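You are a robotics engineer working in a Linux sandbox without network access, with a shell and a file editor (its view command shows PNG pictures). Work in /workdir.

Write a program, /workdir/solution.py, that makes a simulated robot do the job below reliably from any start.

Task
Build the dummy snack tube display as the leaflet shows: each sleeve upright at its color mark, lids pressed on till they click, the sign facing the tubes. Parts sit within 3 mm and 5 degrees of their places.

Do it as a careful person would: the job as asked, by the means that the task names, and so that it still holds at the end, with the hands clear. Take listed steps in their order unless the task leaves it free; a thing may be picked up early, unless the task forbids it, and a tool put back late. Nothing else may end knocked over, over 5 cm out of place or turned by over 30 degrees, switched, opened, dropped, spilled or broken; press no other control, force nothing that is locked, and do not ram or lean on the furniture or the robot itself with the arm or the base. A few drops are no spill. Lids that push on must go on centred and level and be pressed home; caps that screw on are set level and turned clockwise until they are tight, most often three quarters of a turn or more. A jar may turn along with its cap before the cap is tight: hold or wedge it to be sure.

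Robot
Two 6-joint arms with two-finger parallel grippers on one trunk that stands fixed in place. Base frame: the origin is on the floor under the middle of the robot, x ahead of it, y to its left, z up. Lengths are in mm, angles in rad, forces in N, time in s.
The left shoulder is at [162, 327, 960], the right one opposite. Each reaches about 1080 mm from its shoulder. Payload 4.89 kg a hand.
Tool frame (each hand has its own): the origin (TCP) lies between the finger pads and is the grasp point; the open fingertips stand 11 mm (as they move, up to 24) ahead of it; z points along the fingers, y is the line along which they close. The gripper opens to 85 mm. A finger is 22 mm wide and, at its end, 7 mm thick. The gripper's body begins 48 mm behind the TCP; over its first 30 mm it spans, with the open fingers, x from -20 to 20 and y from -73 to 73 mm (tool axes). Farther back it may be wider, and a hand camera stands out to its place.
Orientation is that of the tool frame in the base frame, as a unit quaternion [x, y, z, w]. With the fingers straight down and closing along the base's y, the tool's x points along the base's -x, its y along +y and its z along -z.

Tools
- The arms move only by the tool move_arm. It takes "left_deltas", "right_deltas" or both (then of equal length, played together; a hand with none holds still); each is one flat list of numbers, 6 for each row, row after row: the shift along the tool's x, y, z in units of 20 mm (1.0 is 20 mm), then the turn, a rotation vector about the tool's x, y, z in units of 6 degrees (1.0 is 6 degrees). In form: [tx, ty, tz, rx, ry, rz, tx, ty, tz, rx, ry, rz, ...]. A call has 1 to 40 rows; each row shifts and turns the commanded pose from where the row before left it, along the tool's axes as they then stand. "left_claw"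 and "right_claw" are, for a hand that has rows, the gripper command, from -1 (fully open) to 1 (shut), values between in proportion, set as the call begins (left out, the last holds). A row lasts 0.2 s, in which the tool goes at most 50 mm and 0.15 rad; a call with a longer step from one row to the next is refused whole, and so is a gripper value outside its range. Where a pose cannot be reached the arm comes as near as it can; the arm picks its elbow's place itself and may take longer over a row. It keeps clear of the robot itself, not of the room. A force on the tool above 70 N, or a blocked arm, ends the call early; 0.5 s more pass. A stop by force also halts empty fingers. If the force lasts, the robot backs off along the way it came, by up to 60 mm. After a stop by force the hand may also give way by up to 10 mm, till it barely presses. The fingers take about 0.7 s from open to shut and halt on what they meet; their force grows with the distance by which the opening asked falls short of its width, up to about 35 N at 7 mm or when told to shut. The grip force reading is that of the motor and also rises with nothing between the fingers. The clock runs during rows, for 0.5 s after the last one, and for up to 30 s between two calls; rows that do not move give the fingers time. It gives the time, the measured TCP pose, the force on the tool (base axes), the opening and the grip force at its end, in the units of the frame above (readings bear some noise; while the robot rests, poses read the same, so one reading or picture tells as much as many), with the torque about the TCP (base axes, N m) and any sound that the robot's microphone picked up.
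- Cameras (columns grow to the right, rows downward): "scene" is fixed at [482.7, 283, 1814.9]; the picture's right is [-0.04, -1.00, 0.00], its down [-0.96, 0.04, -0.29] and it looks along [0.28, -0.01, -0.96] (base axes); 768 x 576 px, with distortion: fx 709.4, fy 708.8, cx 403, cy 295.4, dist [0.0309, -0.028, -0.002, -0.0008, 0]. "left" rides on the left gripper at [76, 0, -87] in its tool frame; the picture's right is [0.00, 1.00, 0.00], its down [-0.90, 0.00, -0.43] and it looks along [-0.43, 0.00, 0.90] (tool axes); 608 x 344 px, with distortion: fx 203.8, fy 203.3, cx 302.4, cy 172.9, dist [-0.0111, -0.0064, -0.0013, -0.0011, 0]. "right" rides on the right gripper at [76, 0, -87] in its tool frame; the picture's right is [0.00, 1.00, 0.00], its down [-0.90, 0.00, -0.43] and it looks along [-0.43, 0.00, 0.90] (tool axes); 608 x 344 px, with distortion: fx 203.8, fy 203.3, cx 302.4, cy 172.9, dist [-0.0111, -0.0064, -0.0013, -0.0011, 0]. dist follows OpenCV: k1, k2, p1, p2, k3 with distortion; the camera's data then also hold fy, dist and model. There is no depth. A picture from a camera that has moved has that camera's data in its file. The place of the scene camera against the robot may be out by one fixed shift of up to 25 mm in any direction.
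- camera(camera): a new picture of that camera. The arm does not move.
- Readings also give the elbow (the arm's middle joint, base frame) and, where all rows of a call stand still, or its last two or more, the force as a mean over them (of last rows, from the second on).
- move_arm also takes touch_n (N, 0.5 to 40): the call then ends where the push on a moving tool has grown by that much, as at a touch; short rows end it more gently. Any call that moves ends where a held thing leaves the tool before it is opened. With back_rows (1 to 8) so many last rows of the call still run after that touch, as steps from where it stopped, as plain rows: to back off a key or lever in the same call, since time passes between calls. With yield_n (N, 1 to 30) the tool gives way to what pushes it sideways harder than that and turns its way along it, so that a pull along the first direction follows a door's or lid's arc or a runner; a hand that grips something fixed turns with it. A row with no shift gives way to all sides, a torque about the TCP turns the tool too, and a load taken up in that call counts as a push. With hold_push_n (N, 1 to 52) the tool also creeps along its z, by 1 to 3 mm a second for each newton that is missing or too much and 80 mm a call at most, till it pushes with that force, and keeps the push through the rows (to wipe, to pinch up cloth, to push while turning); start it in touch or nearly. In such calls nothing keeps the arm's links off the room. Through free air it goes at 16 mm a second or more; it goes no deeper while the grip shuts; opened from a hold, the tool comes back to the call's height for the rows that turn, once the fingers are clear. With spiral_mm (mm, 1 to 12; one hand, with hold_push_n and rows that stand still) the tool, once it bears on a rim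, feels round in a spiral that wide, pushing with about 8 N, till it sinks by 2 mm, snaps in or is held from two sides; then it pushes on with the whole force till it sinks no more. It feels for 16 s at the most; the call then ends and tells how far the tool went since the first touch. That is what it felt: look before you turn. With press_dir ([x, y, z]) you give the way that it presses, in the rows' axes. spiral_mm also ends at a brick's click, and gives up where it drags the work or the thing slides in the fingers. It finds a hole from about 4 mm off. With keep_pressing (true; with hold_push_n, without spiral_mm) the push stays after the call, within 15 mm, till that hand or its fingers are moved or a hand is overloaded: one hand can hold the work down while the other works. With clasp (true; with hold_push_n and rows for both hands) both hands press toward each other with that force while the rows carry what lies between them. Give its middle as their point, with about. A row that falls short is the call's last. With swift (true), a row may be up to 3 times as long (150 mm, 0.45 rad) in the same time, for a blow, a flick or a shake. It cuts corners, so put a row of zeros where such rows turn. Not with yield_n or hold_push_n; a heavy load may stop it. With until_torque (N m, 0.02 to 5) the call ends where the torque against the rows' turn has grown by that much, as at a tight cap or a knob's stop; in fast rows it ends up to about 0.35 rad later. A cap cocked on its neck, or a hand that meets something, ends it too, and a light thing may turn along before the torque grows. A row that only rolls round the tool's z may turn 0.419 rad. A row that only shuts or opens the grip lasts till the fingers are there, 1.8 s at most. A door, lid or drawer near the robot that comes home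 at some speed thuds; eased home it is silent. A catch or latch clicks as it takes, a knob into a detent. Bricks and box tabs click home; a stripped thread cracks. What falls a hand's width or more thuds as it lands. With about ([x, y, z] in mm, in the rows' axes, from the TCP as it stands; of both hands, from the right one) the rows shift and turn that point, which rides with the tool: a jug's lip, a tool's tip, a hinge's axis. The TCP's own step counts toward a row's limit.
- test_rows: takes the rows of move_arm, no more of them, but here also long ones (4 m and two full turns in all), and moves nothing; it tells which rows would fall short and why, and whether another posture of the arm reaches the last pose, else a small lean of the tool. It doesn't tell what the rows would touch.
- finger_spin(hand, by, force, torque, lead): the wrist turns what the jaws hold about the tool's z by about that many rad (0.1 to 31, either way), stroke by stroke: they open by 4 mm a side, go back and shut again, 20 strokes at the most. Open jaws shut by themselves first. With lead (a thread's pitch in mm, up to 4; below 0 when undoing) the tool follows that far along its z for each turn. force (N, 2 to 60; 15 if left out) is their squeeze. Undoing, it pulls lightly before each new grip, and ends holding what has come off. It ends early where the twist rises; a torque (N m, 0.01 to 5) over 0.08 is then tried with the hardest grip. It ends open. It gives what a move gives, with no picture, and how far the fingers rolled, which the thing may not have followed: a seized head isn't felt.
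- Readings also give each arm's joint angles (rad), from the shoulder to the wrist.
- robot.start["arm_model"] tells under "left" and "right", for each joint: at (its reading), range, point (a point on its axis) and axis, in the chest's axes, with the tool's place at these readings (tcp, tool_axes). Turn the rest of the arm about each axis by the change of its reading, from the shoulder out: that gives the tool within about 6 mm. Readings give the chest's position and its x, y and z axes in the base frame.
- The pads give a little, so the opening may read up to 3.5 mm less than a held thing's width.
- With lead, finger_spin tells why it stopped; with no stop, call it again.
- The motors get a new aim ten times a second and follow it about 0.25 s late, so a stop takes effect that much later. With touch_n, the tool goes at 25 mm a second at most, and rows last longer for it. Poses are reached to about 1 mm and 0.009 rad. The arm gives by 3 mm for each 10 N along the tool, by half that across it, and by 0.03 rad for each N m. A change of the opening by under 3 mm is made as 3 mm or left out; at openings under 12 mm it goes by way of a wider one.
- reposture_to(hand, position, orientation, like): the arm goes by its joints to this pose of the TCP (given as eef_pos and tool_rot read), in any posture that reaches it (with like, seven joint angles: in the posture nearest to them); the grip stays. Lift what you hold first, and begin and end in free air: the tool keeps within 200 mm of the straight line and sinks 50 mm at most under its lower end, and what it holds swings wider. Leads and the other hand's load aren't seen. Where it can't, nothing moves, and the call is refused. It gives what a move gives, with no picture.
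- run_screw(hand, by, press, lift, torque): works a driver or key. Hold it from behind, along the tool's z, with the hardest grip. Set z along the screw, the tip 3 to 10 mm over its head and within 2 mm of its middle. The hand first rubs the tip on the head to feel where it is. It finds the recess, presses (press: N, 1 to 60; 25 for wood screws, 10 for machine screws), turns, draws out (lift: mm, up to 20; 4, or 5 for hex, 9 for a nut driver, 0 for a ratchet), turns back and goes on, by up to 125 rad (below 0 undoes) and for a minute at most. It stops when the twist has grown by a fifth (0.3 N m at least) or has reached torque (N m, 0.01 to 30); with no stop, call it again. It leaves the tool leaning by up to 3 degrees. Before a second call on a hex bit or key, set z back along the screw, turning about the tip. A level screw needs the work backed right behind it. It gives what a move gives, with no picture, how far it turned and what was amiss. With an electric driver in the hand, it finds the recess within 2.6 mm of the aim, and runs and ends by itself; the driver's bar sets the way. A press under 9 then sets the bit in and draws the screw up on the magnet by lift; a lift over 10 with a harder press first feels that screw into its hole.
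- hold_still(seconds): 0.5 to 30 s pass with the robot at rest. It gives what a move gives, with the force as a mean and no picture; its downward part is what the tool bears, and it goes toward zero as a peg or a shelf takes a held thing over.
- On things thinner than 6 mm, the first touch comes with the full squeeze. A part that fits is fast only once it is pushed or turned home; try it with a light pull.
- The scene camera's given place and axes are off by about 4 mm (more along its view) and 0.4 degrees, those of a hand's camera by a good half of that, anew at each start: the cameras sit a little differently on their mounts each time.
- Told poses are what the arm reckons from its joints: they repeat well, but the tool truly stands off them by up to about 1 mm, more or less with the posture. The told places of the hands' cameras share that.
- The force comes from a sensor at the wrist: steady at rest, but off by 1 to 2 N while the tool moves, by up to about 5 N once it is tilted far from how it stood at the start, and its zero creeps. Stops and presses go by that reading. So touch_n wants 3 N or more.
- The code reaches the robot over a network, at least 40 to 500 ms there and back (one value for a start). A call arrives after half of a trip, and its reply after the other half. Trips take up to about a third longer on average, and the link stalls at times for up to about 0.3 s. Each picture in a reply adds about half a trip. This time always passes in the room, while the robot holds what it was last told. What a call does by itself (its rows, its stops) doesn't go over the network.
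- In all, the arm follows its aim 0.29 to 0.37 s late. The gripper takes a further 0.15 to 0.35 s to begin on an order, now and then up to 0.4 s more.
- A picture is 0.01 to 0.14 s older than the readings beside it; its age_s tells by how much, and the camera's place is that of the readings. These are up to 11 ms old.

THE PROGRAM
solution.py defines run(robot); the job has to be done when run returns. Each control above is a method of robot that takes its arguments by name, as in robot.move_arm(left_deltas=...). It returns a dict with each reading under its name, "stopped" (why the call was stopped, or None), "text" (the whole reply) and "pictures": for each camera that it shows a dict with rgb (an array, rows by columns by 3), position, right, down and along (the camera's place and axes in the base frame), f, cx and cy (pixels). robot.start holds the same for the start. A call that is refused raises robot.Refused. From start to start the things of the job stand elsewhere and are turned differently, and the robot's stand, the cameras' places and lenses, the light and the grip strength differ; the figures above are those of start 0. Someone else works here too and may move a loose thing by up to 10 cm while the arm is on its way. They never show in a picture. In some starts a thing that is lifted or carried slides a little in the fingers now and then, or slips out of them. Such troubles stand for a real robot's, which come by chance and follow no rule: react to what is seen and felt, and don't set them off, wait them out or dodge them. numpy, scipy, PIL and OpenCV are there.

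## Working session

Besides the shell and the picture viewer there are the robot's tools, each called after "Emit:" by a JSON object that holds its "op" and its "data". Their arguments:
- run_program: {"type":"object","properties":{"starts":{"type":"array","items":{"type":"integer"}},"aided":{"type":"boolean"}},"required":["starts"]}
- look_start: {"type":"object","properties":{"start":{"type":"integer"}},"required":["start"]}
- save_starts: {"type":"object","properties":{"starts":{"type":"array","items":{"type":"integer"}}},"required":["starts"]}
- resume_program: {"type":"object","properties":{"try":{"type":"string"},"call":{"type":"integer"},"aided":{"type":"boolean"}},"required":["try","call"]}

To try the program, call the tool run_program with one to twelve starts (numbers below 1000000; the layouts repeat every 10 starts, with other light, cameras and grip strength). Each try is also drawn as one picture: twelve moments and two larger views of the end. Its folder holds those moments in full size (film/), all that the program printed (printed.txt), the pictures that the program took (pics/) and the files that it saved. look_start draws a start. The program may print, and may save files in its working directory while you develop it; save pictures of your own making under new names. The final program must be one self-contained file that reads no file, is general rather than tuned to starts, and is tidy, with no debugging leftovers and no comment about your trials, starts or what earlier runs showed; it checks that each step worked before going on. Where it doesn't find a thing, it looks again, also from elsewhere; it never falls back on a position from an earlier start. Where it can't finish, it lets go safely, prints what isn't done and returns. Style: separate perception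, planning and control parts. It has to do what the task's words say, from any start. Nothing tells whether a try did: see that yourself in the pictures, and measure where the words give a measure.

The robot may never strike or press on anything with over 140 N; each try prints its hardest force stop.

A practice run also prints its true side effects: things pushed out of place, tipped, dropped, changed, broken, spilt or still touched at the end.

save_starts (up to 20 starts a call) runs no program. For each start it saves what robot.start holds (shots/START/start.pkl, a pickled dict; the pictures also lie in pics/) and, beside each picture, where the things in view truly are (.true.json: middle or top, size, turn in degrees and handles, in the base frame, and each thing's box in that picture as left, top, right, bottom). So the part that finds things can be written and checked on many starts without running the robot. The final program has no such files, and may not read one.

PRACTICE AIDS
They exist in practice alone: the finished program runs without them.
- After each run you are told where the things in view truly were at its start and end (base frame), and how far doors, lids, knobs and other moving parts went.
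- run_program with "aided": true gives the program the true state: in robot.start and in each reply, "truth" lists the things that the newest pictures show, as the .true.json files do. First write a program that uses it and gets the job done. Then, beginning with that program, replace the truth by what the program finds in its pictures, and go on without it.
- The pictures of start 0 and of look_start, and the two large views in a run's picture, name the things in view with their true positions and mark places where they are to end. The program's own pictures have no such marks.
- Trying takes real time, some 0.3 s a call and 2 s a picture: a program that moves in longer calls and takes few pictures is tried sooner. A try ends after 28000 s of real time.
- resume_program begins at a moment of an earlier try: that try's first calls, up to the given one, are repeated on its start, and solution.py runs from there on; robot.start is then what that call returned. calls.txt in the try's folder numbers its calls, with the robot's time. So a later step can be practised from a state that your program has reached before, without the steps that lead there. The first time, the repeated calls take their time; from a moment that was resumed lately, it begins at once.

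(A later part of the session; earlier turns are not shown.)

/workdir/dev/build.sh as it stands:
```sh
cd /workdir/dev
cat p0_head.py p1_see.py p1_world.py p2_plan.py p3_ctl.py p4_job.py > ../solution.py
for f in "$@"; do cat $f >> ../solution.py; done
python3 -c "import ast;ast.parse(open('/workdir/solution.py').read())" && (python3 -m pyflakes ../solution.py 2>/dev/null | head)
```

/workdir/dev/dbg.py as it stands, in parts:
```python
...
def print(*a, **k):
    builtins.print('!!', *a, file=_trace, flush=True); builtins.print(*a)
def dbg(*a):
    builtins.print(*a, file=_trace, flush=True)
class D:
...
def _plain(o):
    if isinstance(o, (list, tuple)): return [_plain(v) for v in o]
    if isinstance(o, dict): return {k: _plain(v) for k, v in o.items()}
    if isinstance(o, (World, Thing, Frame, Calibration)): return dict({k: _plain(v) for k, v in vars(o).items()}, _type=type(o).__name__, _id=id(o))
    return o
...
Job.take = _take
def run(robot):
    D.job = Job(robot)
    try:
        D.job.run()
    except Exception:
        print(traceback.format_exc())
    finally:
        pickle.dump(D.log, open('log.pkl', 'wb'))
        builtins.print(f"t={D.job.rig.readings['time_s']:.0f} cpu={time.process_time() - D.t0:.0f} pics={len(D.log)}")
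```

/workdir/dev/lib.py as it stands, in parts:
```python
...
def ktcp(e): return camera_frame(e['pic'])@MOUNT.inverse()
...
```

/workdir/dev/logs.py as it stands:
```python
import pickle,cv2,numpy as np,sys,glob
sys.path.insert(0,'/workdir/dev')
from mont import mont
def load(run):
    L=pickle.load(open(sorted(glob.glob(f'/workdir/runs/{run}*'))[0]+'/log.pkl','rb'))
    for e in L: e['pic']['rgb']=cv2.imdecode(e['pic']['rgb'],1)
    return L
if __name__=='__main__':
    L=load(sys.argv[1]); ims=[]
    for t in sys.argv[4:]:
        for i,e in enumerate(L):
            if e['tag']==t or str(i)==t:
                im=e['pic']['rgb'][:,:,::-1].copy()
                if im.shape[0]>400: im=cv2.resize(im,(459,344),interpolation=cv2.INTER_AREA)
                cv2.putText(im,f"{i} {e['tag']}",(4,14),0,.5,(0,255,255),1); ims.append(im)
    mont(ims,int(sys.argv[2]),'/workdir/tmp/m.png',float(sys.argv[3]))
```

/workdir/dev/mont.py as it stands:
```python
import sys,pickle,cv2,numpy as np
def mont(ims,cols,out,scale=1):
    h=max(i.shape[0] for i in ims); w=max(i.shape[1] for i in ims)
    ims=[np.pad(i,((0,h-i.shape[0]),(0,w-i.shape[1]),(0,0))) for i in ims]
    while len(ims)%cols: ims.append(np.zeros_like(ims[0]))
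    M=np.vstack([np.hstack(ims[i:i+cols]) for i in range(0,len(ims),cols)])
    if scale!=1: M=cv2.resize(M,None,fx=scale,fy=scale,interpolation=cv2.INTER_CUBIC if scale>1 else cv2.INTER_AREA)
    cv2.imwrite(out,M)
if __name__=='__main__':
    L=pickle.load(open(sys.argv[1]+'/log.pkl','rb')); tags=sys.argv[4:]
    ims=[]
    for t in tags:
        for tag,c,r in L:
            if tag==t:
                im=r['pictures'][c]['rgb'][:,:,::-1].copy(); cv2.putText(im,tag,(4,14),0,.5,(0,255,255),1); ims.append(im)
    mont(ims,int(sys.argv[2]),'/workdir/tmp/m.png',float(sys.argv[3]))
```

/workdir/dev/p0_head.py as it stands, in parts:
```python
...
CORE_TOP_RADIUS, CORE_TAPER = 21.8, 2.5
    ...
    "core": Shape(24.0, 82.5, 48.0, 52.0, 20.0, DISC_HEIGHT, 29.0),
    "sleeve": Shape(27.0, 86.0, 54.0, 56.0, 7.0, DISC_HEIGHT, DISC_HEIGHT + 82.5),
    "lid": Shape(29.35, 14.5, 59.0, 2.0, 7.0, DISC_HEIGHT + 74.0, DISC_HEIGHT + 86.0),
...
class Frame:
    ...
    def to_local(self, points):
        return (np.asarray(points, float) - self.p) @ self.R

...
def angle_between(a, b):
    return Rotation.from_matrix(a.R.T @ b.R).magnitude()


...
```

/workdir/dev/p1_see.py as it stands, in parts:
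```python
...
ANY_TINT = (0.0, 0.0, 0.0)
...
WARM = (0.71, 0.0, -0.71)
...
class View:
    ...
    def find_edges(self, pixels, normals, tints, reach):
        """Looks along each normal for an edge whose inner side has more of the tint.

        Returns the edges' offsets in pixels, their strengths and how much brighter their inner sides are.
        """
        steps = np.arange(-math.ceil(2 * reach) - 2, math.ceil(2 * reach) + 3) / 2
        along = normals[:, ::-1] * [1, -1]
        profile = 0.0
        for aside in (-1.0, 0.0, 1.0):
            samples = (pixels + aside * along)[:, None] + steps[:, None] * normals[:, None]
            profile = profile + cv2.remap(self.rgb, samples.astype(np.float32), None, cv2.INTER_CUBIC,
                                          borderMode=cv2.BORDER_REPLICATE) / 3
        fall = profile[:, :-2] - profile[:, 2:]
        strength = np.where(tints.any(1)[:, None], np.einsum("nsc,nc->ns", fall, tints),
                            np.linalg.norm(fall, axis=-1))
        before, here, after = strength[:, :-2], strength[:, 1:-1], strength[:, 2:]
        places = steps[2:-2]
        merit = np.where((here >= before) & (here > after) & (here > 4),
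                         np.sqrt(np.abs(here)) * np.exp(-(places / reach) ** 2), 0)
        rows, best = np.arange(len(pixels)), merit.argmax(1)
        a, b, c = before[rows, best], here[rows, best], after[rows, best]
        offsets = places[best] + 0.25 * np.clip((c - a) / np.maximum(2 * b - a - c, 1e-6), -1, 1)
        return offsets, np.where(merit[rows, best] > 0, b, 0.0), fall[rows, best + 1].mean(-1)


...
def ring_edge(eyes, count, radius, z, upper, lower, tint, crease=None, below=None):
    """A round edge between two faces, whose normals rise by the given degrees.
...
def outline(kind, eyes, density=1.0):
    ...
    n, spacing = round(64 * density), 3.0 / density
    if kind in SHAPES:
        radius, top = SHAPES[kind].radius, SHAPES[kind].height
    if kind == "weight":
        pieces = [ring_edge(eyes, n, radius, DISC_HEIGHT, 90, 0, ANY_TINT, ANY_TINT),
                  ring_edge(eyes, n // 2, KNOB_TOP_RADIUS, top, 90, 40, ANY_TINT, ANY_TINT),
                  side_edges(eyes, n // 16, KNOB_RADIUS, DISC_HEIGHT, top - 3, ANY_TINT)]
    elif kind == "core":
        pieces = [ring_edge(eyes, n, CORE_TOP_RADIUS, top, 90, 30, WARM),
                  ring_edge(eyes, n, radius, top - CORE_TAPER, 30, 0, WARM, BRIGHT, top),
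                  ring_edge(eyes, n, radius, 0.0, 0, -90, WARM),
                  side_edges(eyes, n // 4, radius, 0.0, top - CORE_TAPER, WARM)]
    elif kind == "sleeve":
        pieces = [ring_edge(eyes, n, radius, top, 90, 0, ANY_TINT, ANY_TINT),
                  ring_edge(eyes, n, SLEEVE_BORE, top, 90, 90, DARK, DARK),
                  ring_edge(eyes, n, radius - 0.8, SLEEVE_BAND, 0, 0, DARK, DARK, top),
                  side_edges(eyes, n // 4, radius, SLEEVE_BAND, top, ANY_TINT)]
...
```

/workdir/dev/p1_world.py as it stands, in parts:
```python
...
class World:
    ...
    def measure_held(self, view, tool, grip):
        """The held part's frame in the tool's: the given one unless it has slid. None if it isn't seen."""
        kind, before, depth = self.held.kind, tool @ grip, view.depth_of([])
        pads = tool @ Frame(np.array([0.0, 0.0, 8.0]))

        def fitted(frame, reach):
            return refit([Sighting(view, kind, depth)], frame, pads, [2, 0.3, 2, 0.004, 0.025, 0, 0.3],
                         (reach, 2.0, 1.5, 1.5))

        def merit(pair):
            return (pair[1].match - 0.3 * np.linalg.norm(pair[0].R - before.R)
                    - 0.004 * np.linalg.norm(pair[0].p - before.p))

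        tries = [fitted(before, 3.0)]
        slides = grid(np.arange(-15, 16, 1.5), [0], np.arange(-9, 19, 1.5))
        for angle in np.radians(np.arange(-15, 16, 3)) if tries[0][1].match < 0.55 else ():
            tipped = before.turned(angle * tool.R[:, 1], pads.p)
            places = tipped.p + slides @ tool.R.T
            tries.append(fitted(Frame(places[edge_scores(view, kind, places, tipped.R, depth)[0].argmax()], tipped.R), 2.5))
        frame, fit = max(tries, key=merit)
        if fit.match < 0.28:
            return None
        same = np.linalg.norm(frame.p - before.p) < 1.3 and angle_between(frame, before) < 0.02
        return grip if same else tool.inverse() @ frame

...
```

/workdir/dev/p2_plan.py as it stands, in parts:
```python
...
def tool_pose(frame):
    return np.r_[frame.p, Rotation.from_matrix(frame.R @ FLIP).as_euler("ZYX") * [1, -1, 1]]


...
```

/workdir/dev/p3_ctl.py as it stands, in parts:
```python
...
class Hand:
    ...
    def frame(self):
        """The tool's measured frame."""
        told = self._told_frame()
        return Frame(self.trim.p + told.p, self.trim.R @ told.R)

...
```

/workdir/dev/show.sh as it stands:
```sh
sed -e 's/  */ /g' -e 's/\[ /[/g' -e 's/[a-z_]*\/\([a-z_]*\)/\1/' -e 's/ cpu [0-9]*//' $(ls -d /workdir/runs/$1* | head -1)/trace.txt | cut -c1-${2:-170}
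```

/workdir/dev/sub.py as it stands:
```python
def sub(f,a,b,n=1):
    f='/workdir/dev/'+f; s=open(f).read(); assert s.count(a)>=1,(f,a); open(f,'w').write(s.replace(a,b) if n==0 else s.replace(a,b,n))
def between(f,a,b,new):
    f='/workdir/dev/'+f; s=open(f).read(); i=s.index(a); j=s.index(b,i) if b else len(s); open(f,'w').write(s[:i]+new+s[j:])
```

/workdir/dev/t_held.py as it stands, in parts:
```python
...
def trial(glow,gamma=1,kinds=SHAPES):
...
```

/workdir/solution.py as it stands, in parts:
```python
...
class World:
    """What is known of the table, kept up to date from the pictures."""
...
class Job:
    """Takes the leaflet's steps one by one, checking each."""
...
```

```bash
cd /workdir/dev; head -5 ../runs/012_start20/calls.txt; tail -1 ../runs/012_start20/calls.txt; python3 - <<'E'
from sub import *
f='p1_see.py'
sub(f,'''        strength = np.where(tints.any(1)[:, None], np.einsum("nsc,nc->ns", fall, tints),
                            np.linalg.norm(fall, axis=-1))
''','''        contrast = np.linalg.norm(fall, axis=-1)
        tinted = np.maximum(np.einsum("nsc,nc->ns", fall, tints) - 1.0, 0)
        strength = np.where(tints.any(1)[:, None], np.sqrt(tinted * contrast), contrast)
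''')
sub(f,'ring_edge(eyes, n, CORE_TOP_RADIUS, top, 90, 30, WARM),','ring_edge(eyes, n, CORE_TOP_RADIUS, top, 90, 30, WARM, ANY_TINT),')
sub('p0_head.py','54.0, 56.0, 7.0','54.0, 56.0, 3.0')
f='dbg.py'
sub(f,'''def run(robot):
    D.job = Job(robot)
''','''def _restore(o, memo):
    if isinstance(o, list): return [_restore(v, memo) for v in o]
    if isinstance(o, dict) and '_type' in o:
        if o['_id'] in memo: return memo[o['_id']]
        x = memo[o['_id']] = object.__new__(globals()[o['_type']])
        for k, v in o.items():
            if k[0] != '_': object.__setattr__(x, k, _restore(v, memo))
        return x
    if isinstance(o, dict): return {k: _restore(v, memo) for k, v in o.items()}
    return o
D.calls = 0; D.steps = []
class Counting:
    def __init__(s, robot): s._r = robot; s.start = robot.start; s.Refused = robot.Refused
    def __getattr__(s, n):
        f = getattr(s._r, n)
        def g(**k):
            D.calls += 1
            return f(**k)
        return g
_next0 = Job.next_step
def _next(job):
    out = _next0(job)
    state = dict(world=job.world, job={k: v for k, v in vars(job).items() if k not in ('rig', 'world', 'hand', 'helper')}, main=job.hand.name,
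                 hands=[{k: v for k, v in vars(h).items() if k != 'rig'} for h in job.rig.hands], readings={k: v for k, v in job.rig.readings.items() if k not in ('pictures', 'truth')})
    D.steps.append((D.calls, out and out[0], pickle.dumps(_plain(state)))); dbg(f"--- step {len(D.steps) - 1} call {D.calls}: {out and out[0]}")
    return out
Job.next_step = _next
RESUME = None
def _job(robot):
    if not RESUME: return Job(robot)
    D.calls = RESUME[0]; s = _restore(pickle.loads(RESUME[2]), {})
    job, rig = object.__new__(Job), object.__new__(Rig); rig.robot, rig.readings, rig.hands = robot, s['readings'], []
    for v in s['hands']:
        h = object.__new__(Hand); vars(h).update(v, rig=rig); rig.hands.append(h)
    _R = Rig; globals()['Rig'] = lambda r: rig; Job.__init__(job, robot); globals()['Rig'] = _R
    for k, v in vars(World()).items(): vars(s['world']).setdefault(k, v)
    vars(job).update(s['job'], world=s['world']); job.hand, job.helper = sorted(rig.hands, key=lambda h: h.name != s['main'])
    return job
def run(robot):
    D.job = _job(Counting(robot))
''')
sub(f,"(World, Thing, Frame, Calibration)","(World, Thing, Frame, Calibration, Arm)")
sub(f,"""        pickle.dump(D.log, open('log.pkl', 'wb'))
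""","""        pickle.dump(D.log, open('log.pkl', 'wb')); pickle.dump(D.steps, open('steps.pkl', 'wb'))
""")
E
cat > resume.py <<'E'
import sys,pickle,glob,os
d=sorted(glob.glob(f'/workdir/runs/{sys.argv[1]}*'))[0]; S=pickle.load(open(d+'/steps.pkl','rb'))
s=S[int(sys.argv[2])] if sys.argv[2].lstrip('-').isdigit() else [s for s in S if s[1] and sys.argv[2] in s[1]][0]
os.system('sh /workdir/dev/build.sh dbg.py '+' '.join(sys.argv[3:]))
open('/workdir/solution.py','a').write(f'\nRESUME = {s!r}\n'); print('try',os.path.basename(d),'call',s[0],s[1])
E
cat > ../tmp/q.py <<'E'
exec(open('/workdir/dev/t_held.py').read())
trial(.3)
E
python3 ../tmp/q.py | cut -c1-170 | tail -4;  sh build.sh dbg.py
```

```text
1 2.1 s move_arm
2 8.6 s move_arm
3 9.0 s camera
4 22.1 s move_arm
5 22.5 s camera
517 1092.7 s move_arm
 weight n21 mean [ 0.05 -0.   -0.11  0.32  0.1   0.79  0.06  0.14] sd [0.25 0.03 0.3  0.21 0.1  0.07 0.04 0.07] max [0.73 0.08 0.74 0.72] minmatch 0.6
 core   n23 mean [ 0.02 -0.03  0.38  0.38  0.1   0.64  0.13  0.09] sd [0.25 0.04 0.36 0.23 0.14 0.05 0.07 0.1 ] max [0.51 0.14 1.55 0.9 ] minmatch 0.52
 sleeve n22 mean [ 0.04 -0.   -0.01  0.01  0.13  0.67 -0.03 -0.06] sd [0.4  0.08 0.37 0.2  0.23 0.09 0.1  0.1 ] max [1.04 0.2  0.87 0.59] minmatch 0.52
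 lid    n21 mean [ 0.17 -0.   -0.29 -0.37  0.1   0.76  0.05  0.32] sd [0.17 0.05 0.23 0.14 0.1  0.07 0.04 0.1 ] max [0.56 0.12 0.8  0.64] minmatch 0.62
```

```bash
cd /workdir/dev; python3 - <<'E'
from sub import *
sub('p1_world.py','same = np.linalg.norm(frame.p - before.p) < 1.3 and angle_between(frame, before) < 0.02','same = np.linalg.norm(before.to_local(frame.p) / [1.2, 1.2, 2.2]) < 1 and angle_between(frame, before) < 0.022')
E
sh build.sh dbg.py
```

```text
(no output)
```

Emit:
{"op": "run_program", "data": {"starts": [20,21], "aided": true}}

```text
start 20: the program ran to its end; ended at 697 s after 315 calls; force stops 0; side effects: none; picture: runs/013_start20/film.png
truly, at the start (base frame, mm): display stand middle [809.0, 293.0, 751.0], turned -88.0 degrees; ballast weight middle [704.0, 99.0, 754.0], turned -179.0 degrees; wooden core middle [752.0, 489.0, 781.0], turned -59.0 degrees; green sleeve middle [754.0, 579.0, 783.0], turned 65.0 degrees; ballast weight middle [944.0, 350.0, 754.0], turned -56.0 degrees; wooden core middle [664.0, 391.0, 781.0], turned 46.0 degrees; pink sleeve middle [843.0, 582.0, 783.0], turned 11.0 degrees; ballast weight middle [680.0, 253.0, 754.0], turned 141.0 degrees; wooden core middle [870.0, 480.0, 781.0], turned 95.0 degrees; blue sleeve middle [668.0, 620.0, 783.0], turned -111.0 degrees; display sign middle [830.0, -108.0, 835.0], turned -162.0 degrees; tube lid middle [673.0, -7.0, 747.0], turned 149.0 degrees; tube lid middle [857.0, 92.0, 747.0], turned 74.0 degrees; tube lid middle [975.0, 64.0, 747.0], turned 166.0 degrees; sign rest middle [829.0, -105.0, 750.0], turned -72.0 degrees
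truly, at the end (base frame, mm): display stand middle [809.0, 293.0, 751.0], turned -88.0 degrees; ballast weight middle [798.0, 206.0, 772.0], turned -179.0 degrees; green sleeve middle [792.0, 379.0, 810.0], turned 36.0 degrees; ballast weight middle [792.0, 379.0, 772.0], turned -56.0 degrees; pink sleeve middle [796.0, 292.0, 810.0], turned 70.0 degrees; ballast weight middle [796.0, 292.0, 772.0], turned 141.0 degrees; blue sleeve middle [798.0, 205.0, 810.0], turned -111.0 degrees; display sign middle [852.0, 295.0, 836.0], turned -88.0 degrees; tube lid middle [792.0, 379.0, 848.0], turned 147.0 degrees; tube lid middle [796.0, 292.0, 848.0], turned 74.0 degrees; tube lid middle [798.0, 205.0, 848.0], turned 117.0 degrees
weight 2: the weight doesn't sit right
weight 2: the weight is not where it was
lid 3: the lid is no longer there
t=696 cpu=56 pics=129

start 21: the program ran to its end; ended at 553 s after 268 calls; force stops 0; side effects: none; picture: runs/013_start21/film.png
truly, at the start (base frame, mm): display stand middle [766.0, 323.0, 751.0], turned 139.0 degrees; ballast weight middle [652.0, 117.0, 754.0], turned -93.0 degrees; wooden core middle [744.0, 671.0, 781.0], turned 74.0 degrees; green sleeve middle [775.0, 570.0, 783.0], turned 13.0 degrees; ballast weight middle [967.0, 257.0, 754.0], turned 4.0 degrees; wooden core middle [856.0, 672.0, 781.0], turned 107.0 degrees; pink sleeve middle [954.0, 567.0, 783.0], turned 56.0 degrees; ballast weight middle [981.0, 132.0, 754.0], turned 146.0 degrees; wooden core middle [981.0, 396.0, 781.0], turned 44.0 degrees; blue sleeve middle [690.0, 515.0, 783.0], turned 151.0 degrees; display sign middle [877.0, -129.0, 835.0], turned -172.0 degrees; tube lid middle [745.0, -54.0,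 747.0], turned 19.0 degrees; tube lid middle [800.0, 105.0, 747.0], turned -21.0 degrees; tube lid middle [882.0, 6.0, 747.0], turned -92.0 degrees; mold panel middle [818.0, -443.0, 773.0], turned 0.0 degrees; mold panel middle [818.0, -479.0, 773.0], turned 0.0 degrees
truly, at the end (base frame, mm): display stand middle [766.0, 323.0, 751.0], turned 139.0 degrees; ballast weight middle [842.0, 277.0, 772.0], turned -93.0 degrees; wooden core middle [709.0, 391.0, 808.0], turned 75.0 degrees; green sleeve middle [843.0, 277.0, 810.0], turned 12.0 degrees; ballast weight middle [776.0, 334.0, 772.0], turned 4.0 degrees; pink sleeve middle [776.0, 334.0, 810.0], turned 56.0 degrees; ballast weight middle [710.0, 392.0, 772.0], turned 146.0 degrees; blue sleeve middle [709.0, 392.0, 810.0], turned -149.0 degrees; display sign middle [877.0, -129.0, 835.0], turned -172.0 degrees; tube lid middle [745.0, -54.0, 747.0], turned 19.0 degrees; tube lid middle [776.0, 334.0, 848.0], turned -21.0 degrees; tube lid middle [843.0, 277.0, 849.0], turned -92.0 degrees
pressing the lid at the green mark: the lid doesn't click
pressing the lid at the green mark: the lid doesn't click
pressing the lid at the green mark: the lid doesn't click
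pressing the lid at the green mark: the lid doesn't click
t=552 cpu=48 pics=103
```

```bash
cd /workdir/dev; sh show.sh 013_start20 200 | sed -n '/: the sign/,$p' | grep -v '^ #' | cut -c1-150; sh show.sh 013_start20 | grep -B3 -A3 '!!'| cut -c1-130;  sh show.sh 013_start21 | grep -B12 -m1 '!!'
```

```text
--- step 19 call 283: the sign
 . 635.6 look_at l n15 p[772.4 -60.1 1014.7] e[0. -0.1 -0.4] r[-1 4 -1] F[0.4 -0.2 0.9] T[5 12 3] w0.0 
 true sign [830. -108. 835.] in slot [401.3 -39.2 88.4] yaw -162.0 tilt 2 [745.0, 925.0]
 . 639.1 look_at l n9 p[827.1 -33.4 1015.5] e[-0.7 0.7 0.3] r[4 0 0] F[0.6 0.2 0.6] T[5 7 -2] w0.0 
 true sign [830. -108. 835.] in slot [401.3 -39.2 88.4] yaw -162.0 tilt 2 [745.0, 925.0]
 measure_sign True [830.2 -108. 835. ] yaw -162.3 tilt 1.8 err[0.2 0. -0. ] tilt 2
 . 644.4 take_sign l n14 open=40 p[755.7 -136.4 965.8] e[0.5 -0.2 -0.4] r[-4 2 3] F[-0.9 0.2 0.5] T[-3 -10 0] w40.0 
 true sign [830. -108. 835.] in slot [401.3 -39.2 88.4] yaw -162.0 tilt 2 [745.0, 925.0]
 measure_sign True [830.2 -108.1 834.8] yaw -162.3 tilt 1.8 err[0.2 -0.1 -0.2] tilt 2
 . 648.4 take_sign l n4 touch=6 p[763.2 -132. 917.2] e[0.2 0.3 0.4] r[-5 0 3] F[-0.6 -0.2 0.8] T[-1 -7 -1] w40.0 
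 true sign [830. -108. 835.] in slot [401.3 -39.2 88.4] yaw -162.0 tilt 2 [745.0, 925.0]
 . 650.5 take_sign l n2 p[763.1 -132.1 917.2] e[0.1 0.2 0.4] r[-4 0 2] F[-0.5 -0.2 0.7] T[-1 -6 -1] w40.0 
 . 652.8 take_sign l n3 open=0 p[763.1 -132. 917.2] e[0.1 0.3 0.4] r[-2 0 2] F[-0.6 0.5 0.7] T[-1 -6 -1] w2.9 
 true sign [830. -108. 835.] in slot [401.3 -39.2 88.4] yaw -162.0 tilt 2 [745.0, 925.0]
 . 655.6 carry l n4 p[763.1 -131.7 941.6] e[0. 0.2 -0.5] r[-4 0 2] F[-0.6 -0.4 -0.2] T[3 -3 1] w2.9 
 . 661.1 carry l n22 p[858.4 214.1 948.3] e[0.8 0.2 0.1] r[0 -6 -7] F[-1. -0.2 0.2] T[-7 -14 -3] w2.9 
 true sign [856. 292. 873.] in slot [2.5 1.3 126.4] yaw -88.0 tilt 5 [774.0, 972.0]
 measure_stand True [809. 293. 740.7] -87.97 err[-0. -0. 1.2] tilt 0
 . 663.6 insert_sign l n4 p[857.6 213.2 941.2] e[0.2 -0.6 0.4] r[0 0 -6] F[-0.8 0.4 0.3] T[-14 -11 -3] w2.9 
 true sign [855. 292. 866.] in slot [2.6 -0.1 119.3] yaw -88.0 tilt 5 [767.0, 965.0]
 measure_stand True [809.1 293.1 740.9] -87.92 err[0.1 0.1 1.4] tilt 0
 . 667.4 insert_sign l n10 touch=3 p[857.1 213.2 930.5] e[-0.4 -0.3 -0.8] r[0 -5 -5] F[-0.8 0.2 0.3] T[-10 -18 -5] w2.9 
 true sign [855. 292. 855.] in slot [2.8 -0.2 108.1] yaw -88.0 tilt 5 [756.0, 954.0]
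 . 669.7 insert_sign l n3 touch=3 p[856.9 208.4 931.1] e[-0.4 0.4 0.1] r[0 -3 -4] F[-0.7 0.6 0. ] T[-15 -19 -2] w2.9 
 . 672.6 insert_sign l n9 touch=3 p[856.9 223.2 929.7] e[0.2 0.1 0.5] r[-1 1 3] F[-0.1 0.4 -0.2] T[-9 -23 -1] w2.9 
 true sign [854. 295. 848.] in slot [-0.3 -1.1 101.1] yaw -88.0 tilt 0 [757.0, 938.0]
 . 675.7 insert_sign l n7 touch=4 p[857.4 223.9 918.3] e[0.4 0.8 1.7] r[1 4 3] F[-0.6 0.5 4.1] T[-13 -22 -1] w2.9 
 true sign [855. 295. 836.] in slot [-0.2 -0.1 89.1] yaw -88.0 tilt 0 [746.0, 926.0]
 . 678.4 add_sign l n3 open=30 p[856.4 223.1 917. ] e[-0.9 -0.6 -1.4] r[0 1 3] F[-0.6 0.2 0.7] T[-7 -8 -1] w30.1 
 true sign [852. 295. 836.] in slot [-0.3 -3.1 89.1] yaw -88.0 tilt 2 [746.0, 926.0]
 . 681.3 back_off l n6 p[856.6 214.7 965.5] e[-0.1 0.2 -0.6] r[0 1 2] F[-1.1 0.2 -0.1] T[-4 -14 -4] w30.1 
 true sign [852. 295. 836.] in slot [-0.3 -3.1 89.1] yaw -88.0 tilt 2 [746.0, 926.0]
 . 687.0 look_at l n20 p[792.2 259.2 1016.9] e[0.4 0.2 0.7] r[4 2 -2] F[-0.6 -0.5 0.5] T[0 -4 1] w30.1 
 true sign [852. 295. 836.] in slot [-0.3 -3.1 89.1] yaw -88.0 tilt 2 [746.0, 926.0]
 . 690.6 look_at l n9 p[786. 319.6 1015.8] e[-0.5 -0.4 -0.3] r[4 -3 0] F[0.4 -0.6 0.5] T[7 11 4] w30.1 
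 true sign [852. 295. 836.] in slot [-0.3 -3.1 89.1] yaw -88.0 tilt 2 [746.0, 926.0]
 measure_sign True [852.3 295.2 836.2] yaw -87.9 tilt 2.0 err[0.3 0.2 0.2] tilt 2
--- step 20 call 314: None
 . 696.4 park l n20 open=85 p[374.2 635.7 1099.6] e[0.5 1. -0.4] r[0 0 2] F[-0.1 -0.2 0.5] w85.1 
 # 24 left add_part
 measure_stand True [809. 293. 740.1] -87.90 err[0. 0. 0.6] tilt 0
 measure_placed True [-87.1 -16.1 20. ] err[-1.2 0.5 2.6] tilt 0
!! weight 2: the weight doesn't sit right
 . 128.6 recover l n3 open=48 p[791.8 379.6 854. ] e[-0.1 0. -0.1] r[-7 -4 -1] F[-0.2 0.3 -0.5] w48.0 
 . 130.9 back_off l n6 p[791.7 379.6 914. ] e[-0.4 0.1 -0.1] r[-7 -4 -1] F[-0.2 0. -0.3] w48.0 
 # 25 left recover
--
 . 180.1 take l n11 open=46 p[787.7 370.4 868.6] e[0.3 0.4 0.3] r[-5 -4 1] F[-0.1 -0.2 0. ] w46.1 
 # 35 left take
 measure weight [787.5 370. 777.8] False e2.2 err[-3.5 -9. 5.8] tilt 0
!! weight 2: the weight is not where it was
--- step 4 call 81: weight 2
== weight [703.8 99.4 754.8] lean [0. -0.] to 0 cost 23
 . 184.4 take l n10 open=46 p[704.2 99.4 868. ] e[0.4 -0. -0.4] r[0 -5 1] F[-0.1 0.3 -0.3] w46.1 
--
 # 105 left take
 measure lid [673.1 -6.9 747.6] False e0.8 err[-24.9 78.1 0.6] tilt 0
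 . 569.9 back_off l n7 p[673.3 -7.1 822.6] e[0.5 -0.4 0.5] r[3 2 -3] F[-0.4 0.2 0. ] w83.5 
!! lid 3: the lid is no longer there
--- step 17 call 259: lid 3
 . 576.7 park l n28 open=85 p[374.6 634.5 1100.6] e[1. -0.2 0.6] r[-1 -1 1] F[-0.6 -0.2 0.5] w83.5 
 # 106 scene search
 measure_stand True [765.5 323. 740.3] 138.99 err[-0.5 -0. 0.8] tilt 0
 measure_placed True [-86.3 -13.3 101.5] err[-0.7 -0.6 0. ] tilt 0
--- step 13 call 216: pressing the lid at the green mark
 . 443.0 press_lid l n21 open=0 p[839.6 277. 911. ] e[0.2 0.6 0.5] r[-1 1 3] F[0.1 0. 0.6] w0.0 
 # 89 left press_lid
 . 445.1 press_lid l n3 p[838.5 276.3 886.3] e[-0.8 -0.1 -0.2] r[0 5 2] F[-0.3 -0.2 0.3] w0.0 
 . 446.9 press_lid l n4 touch=4 p[838.7 276.2 880.3] e[-0.6 -0.2 5.8] r[0 3 2] F[-0.2 0.2 1.2] w0.0 TOUCH 
 . 449.1 press_lid l n6 hold=30 p[839.2 276.2 879.7] e[0.5 0. -0.6] r[2 -3 2] F[-6.1 1.2 29.7] w0.0 
 . 451.3 press_lid l n6 hold=40 p[839.4 276.2 879.6] e[0.7 0. -0.7] r[2 -5 0] F[-5.9 0.7 38.7] w0.0 
 . 453.5 press_lid l n6 hold=50 p[839.8 276.3 879.5] e[1.1 0.1 -0.8] r[2 -5 0] F[-7.5 0.7 49.4] w0.0 
 . 456.3 press_lid l n9 p[838.8 276.5 931.7] e[0.1 0.3 -28.6] r[4 3 0] F[-0.1 0.2 0.4] w0.0 
 # 90 left press_lid
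!! pressing the lid at the green mark: the lid doesn't click
```

```bash
cd /workdir/dev; sh show.sh 013_start21 | sed -n '/: lid 1/,/!!/p' | grep -E 'insert|press_lid l|placed|held|==' | cut -c1-130; sh show.sh 013_start20 | grep -E 'hold=|sleeve .*lean|insert l n2' | cut -c1-130; python3 - <<'E'
exec(open('/workdir/dev/lib.py').read())
L=load('013_start21')
for i in (88,89,90): print(np.degrees(tool_pose(ktcp(L[i]))[3:]))
mont([cv2.resize(L[i]['pic']['rgb'][60:300,180:430,::-1],None,fx=2,fy=2,interpolation=cv2.INTER_CUBIC) for i in(88,89,90)],3,'/workdir/tmp/m.png',.8)
E
```

```text
== lid [799.3 104.7 746.6] lean [130. -0.] to 130 cost 7
 measure_held same err[-1.1 -0.6 -1.4] tilt 0
 measure_held same err[-0.8 -0.4 -1.2] tilt 0
 . 385.0 insert l n7 touch=5 p[774.6 333.9 862. ] e[-0.1 -0.1 3.8] r[-3 -2 -1] F[0.4 0.1 1.1] w58.9 TOUCH 
 measure_placed True [-0.1 -14. 101.2] err[-0.9 -0.5 -0.5] tilt 0
 . 395.1 press_lid l n21 open=0 p[773.9 333.8 910.7] e[-0.3 0.4 0.7] r[-5 -2 1] F[0.8 -0.1 0.7] w0.0 
 . 397.2 press_lid l n3 p[774.2 333.3 885.6] e[0. -0.2 -0.4] r[-2 -1 0] F[0.1 -0.3 1.2] w0.0 
 . 398.8 press_lid l n4 touch=4 p[774.1 333.5 880.2] e[-0.1 -0. 6.2] r[-2 -1 0] F[0.2 0.2 1.3] w0.0 TOUCH 
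 . 401.1 press_lid l n6 hold=30 p[774.8 333.6 878.2] e[0.7 0.1 -2. ] r[4 -1 0] F[-5.8 0.3 30.6] w0.0 ['heard: snap']
 . 403.4 press_lid l n7 p[774. 333.4 923.5] e[-0.1 -0.1 -16.7] r[4 -1 0] F[0.2 -0.6 -0.3] w0.0 
== lid [880.5 5.7 746.6] lean [130. -12.] to 130 cost 13
 measure_held same err[-0.9 -0.5 -0.5] tilt 0
 measure_held same err[-1.4 -0.5 -0.7] tilt 0
 . 433.1 insert l n7 touch=5 p[837.5 278. 864.8] e[-0.4 -0.1 3.9] r[-1 -1 0] F[0.6 0.5 1. ] w58.9 TOUCH 
 measure_placed True [-86.3 -13.3 101.5] err[-0.7 -0.6 0. ] tilt 0
 . 443.0 press_lid l n21 open=0 p[839.6 277. 911. ] e[0.2 0.6 0.5] r[-1 1 3] F[0.1 0. 0.6] w0.0 
 . 445.1 press_lid l n3 p[838.5 276.3 886.3] e[-0.8 -0.1 -0.2] r[0 5 2] F[-0.3 -0.2 0.3] w0.0 
 . 446.9 press_lid l n4 touch=4 p[838.7 276.2 880.3] e[-0.6 -0.2 5.8] r[0 3 2] F[-0.2 0.2 1.2] w0.0 TOUCH 
 . 449.1 press_lid l n6 hold=30 p[839.2 276.2 879.7] e[0.5 0. -0.6] r[2 -3 2] F[-6.1 1.2 29.7] w0.0 
 . 451.3 press_lid l n6 hold=40 p[839.4 276.2 879.6] e[0.7 0. -0.7] r[2 -5 0] F[-5.9 0.7 38.7] w0.0 
 . 453.5 press_lid l n6 hold=50 p[839.8 276.3 879.5] e[1.1 0.1 -0.8] r[2 -5 0] F[-7.5 0.7 49.4] w0.0 
 . 456.3 press_lid l n9 p[838.8 276.5 931.7] e[0.1 0.3 -28.6] r[4 3 0] F[-0.1 0.2 0.4] w0.0 
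== sleeve pink [843.8 581.5 783.3] lean [20. -0.] to 80 cost 3
 . 382.9 insert l n20 touch=5 p[795.8 292.1 843.9] e[0.2 0.1 2.9] r[2 -3 -1] F[-0.8 -0.1 0.3] w52.5 TOUCH 
== sleeve green [753.8 579.1 783.3] lean [130. -0.] to 100 cost 2
 . 417.7 insert l n21 touch=5 p[792.2 378.8 843.6] e[-0.1 0.1 3.1] r[0 1 1] F[-1.2 0. 0.9] w53.1 TOUCH 
== sleeve blue [668.1 620.7 783.3] lean [80. -0.] to 80 cost 0
 . 453.0 insert l n21 touch=5 p[797.9 205.1 843.5] e[0.7 0.6 2.7] r[1 -2 0] F[-0.4 0.2 0.5] w52.5 TOUCH 
 . 501.2 press_lid l n6 hold=30 p[796.7 292.3 879.1] e[0.4 0.4 -1.8] r[0 -4 -2] F[-6.8 0.7 29.5] w0.0 ['heard: snap']
 . 551.9 press_lid l n6 hold=30 p[798. 205. 879.5] e[0.3 0. -1.5] r[5 -1 0] F[-4.8 2.9 28.5] w0.0 ['heard: snap']
 . 628.4 press_lid l n6 hold=30 p[791.6 378.1 879.3] e[0.2 -0.2 -2.1] r[0 -7 -3] F[-6.1 -1.3 30. ] w0.0 ['heard: snap']
[129.99 -12.1   -0.02]
[ 0.12 -0.17 -0.01]
[ 0.06 -0.14  0.2 ]
```

View /workdir/tmp/m.png

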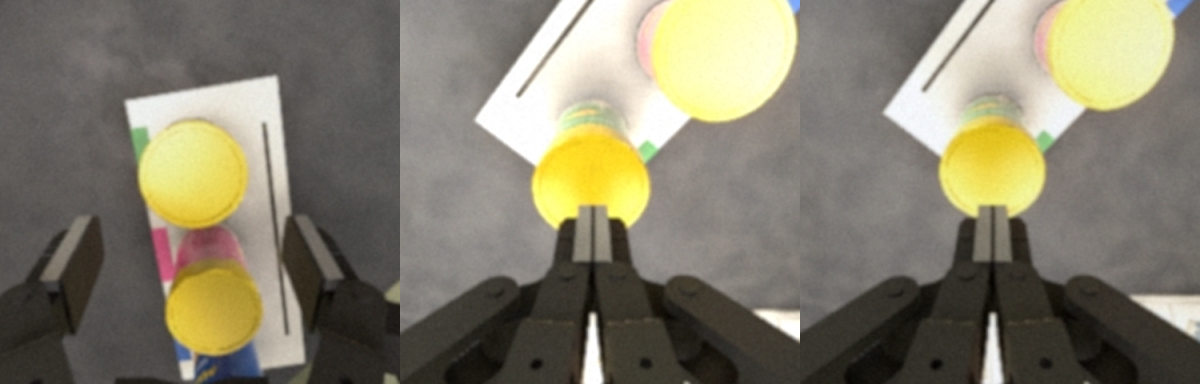

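```bash
cd /workdir; ls -la . dev; wc -l dev/p*.py; cat dev/build.sh
```

```text
.:
total 140
drwxr-xr-x  8 agent agent   4096 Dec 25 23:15 .
drwxr-xr-x 22 root  root    4096 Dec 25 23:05 ..
drwxr-xr-x  2 agent agent   4096 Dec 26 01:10 dev
drwxr-xr-x  2 agent agent   4096 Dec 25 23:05 pics
drwxr-xr-x 24 agent agent   4096 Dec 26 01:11 runs
drwxr-xr-x 22 agent agent   4096 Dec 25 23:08 shots
-rw-r--r--  1 agent agent 103486 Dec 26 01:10 solution.py
drwxr-xr-x  3 agent agent   4096 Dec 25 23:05 start0
drwxr-xr-x  2 agent agent   4096 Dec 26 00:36 tmp

dev:
total 228
drwxr-xr-x 2 agent agent  4096 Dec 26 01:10 .
drwxr-xr-x 8 agent agent  4096 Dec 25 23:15 ..
-rw-r--r-- 1 agent agent   280 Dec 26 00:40 build.sh
-rw-r--r-- 1 agent agent  7637 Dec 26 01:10 dbg.py
-rw-r--r-- 1 agent agent  2926 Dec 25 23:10 e1.py
-rw-r--r-- 1 agent agent  9183 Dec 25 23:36 e2.py
-rw-r--r-- 1 agent agent 11267 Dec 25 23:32 e3.py
-rw-r--r-- 1 agent agent  3452 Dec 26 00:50 lib.py
-rw-r--r-- 1 agent agent  2099 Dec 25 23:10 lib0.py
-rw-r--r-- 1 agent agent   740 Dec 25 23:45 logs.py
-rw-r--r-- 1 agent agent  1590 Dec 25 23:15 m1.py
-rw-r--r-- 1 agent agent   853 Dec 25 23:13 mont.py
-rw-r--r-- 1 agent agent  8706 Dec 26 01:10 p0_head.py
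-rw-r--r-- 1 agent agent 23494 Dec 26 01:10 p1_see.py
-rw-r--r-- 1 agent agent 16506 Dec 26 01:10 p1_world.py
-rw-r--r-- 1 agent agent 24136 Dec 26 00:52 p2_plan.py
-rw-r--r-- 1 agent agent  5026 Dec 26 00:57 p3_ctl.py
-rw-r--r-- 1 agent agent 17981 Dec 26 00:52 p4_job.py
-rw-r--r-- 1 agent agent   420 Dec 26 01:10 resume.py
-rw-r--r-- 1 agent agent   154 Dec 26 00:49 show.sh
-rw-r--r-- 1 agent agent   304 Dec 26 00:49 sub.py
-rw-r--r-- 1 agent agent   705 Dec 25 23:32 t2.py
-rw-r--r-- 1 agent agent  1328 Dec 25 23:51 t_cal.py
-rw-r--r-- 1 agent agent   429 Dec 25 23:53 t_cal2.py
-rw-r--r-- 1 agent agent  2436 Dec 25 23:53 t_dims.py
-rw-r--r-- 1 agent agent  1865 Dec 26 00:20 t_find.py
-rw-r--r-- 1 agent agent  2071 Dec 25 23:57 t_hand.py
-rw-r--r-- 1 agent agent  1863 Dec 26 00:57 t_held.py
-rw-r--r-- 1 agent agent  1120 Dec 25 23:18 t_kin.py
-rw-r--r-- 1 agent agent  2394 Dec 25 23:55 t_pdims.py
-rw-r--r-- 1 agent agent  2307 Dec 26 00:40 t_plan.py
  227 dev/p0_head.py
  442 dev/p1_see.py
  314 dev/p1_world.py
  479 dev/p2_plan.py
  125 dev/p3_ctl.py
  391 dev/p4_job.py
 1978 total
cd /workdir/dev
cat p0_head.py p1_see.py p1_world.py p2_plan.py p3_ctl.py p4_job.py > ../solution.py
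for f in "$@"; do cat $f >> ../solution.py; done
python3 -c "import ast;ast.parse(open('/workdir/solution.py').read())" && (python3 -m pyflakes ../solution.py 2>/dev/null | head)
```

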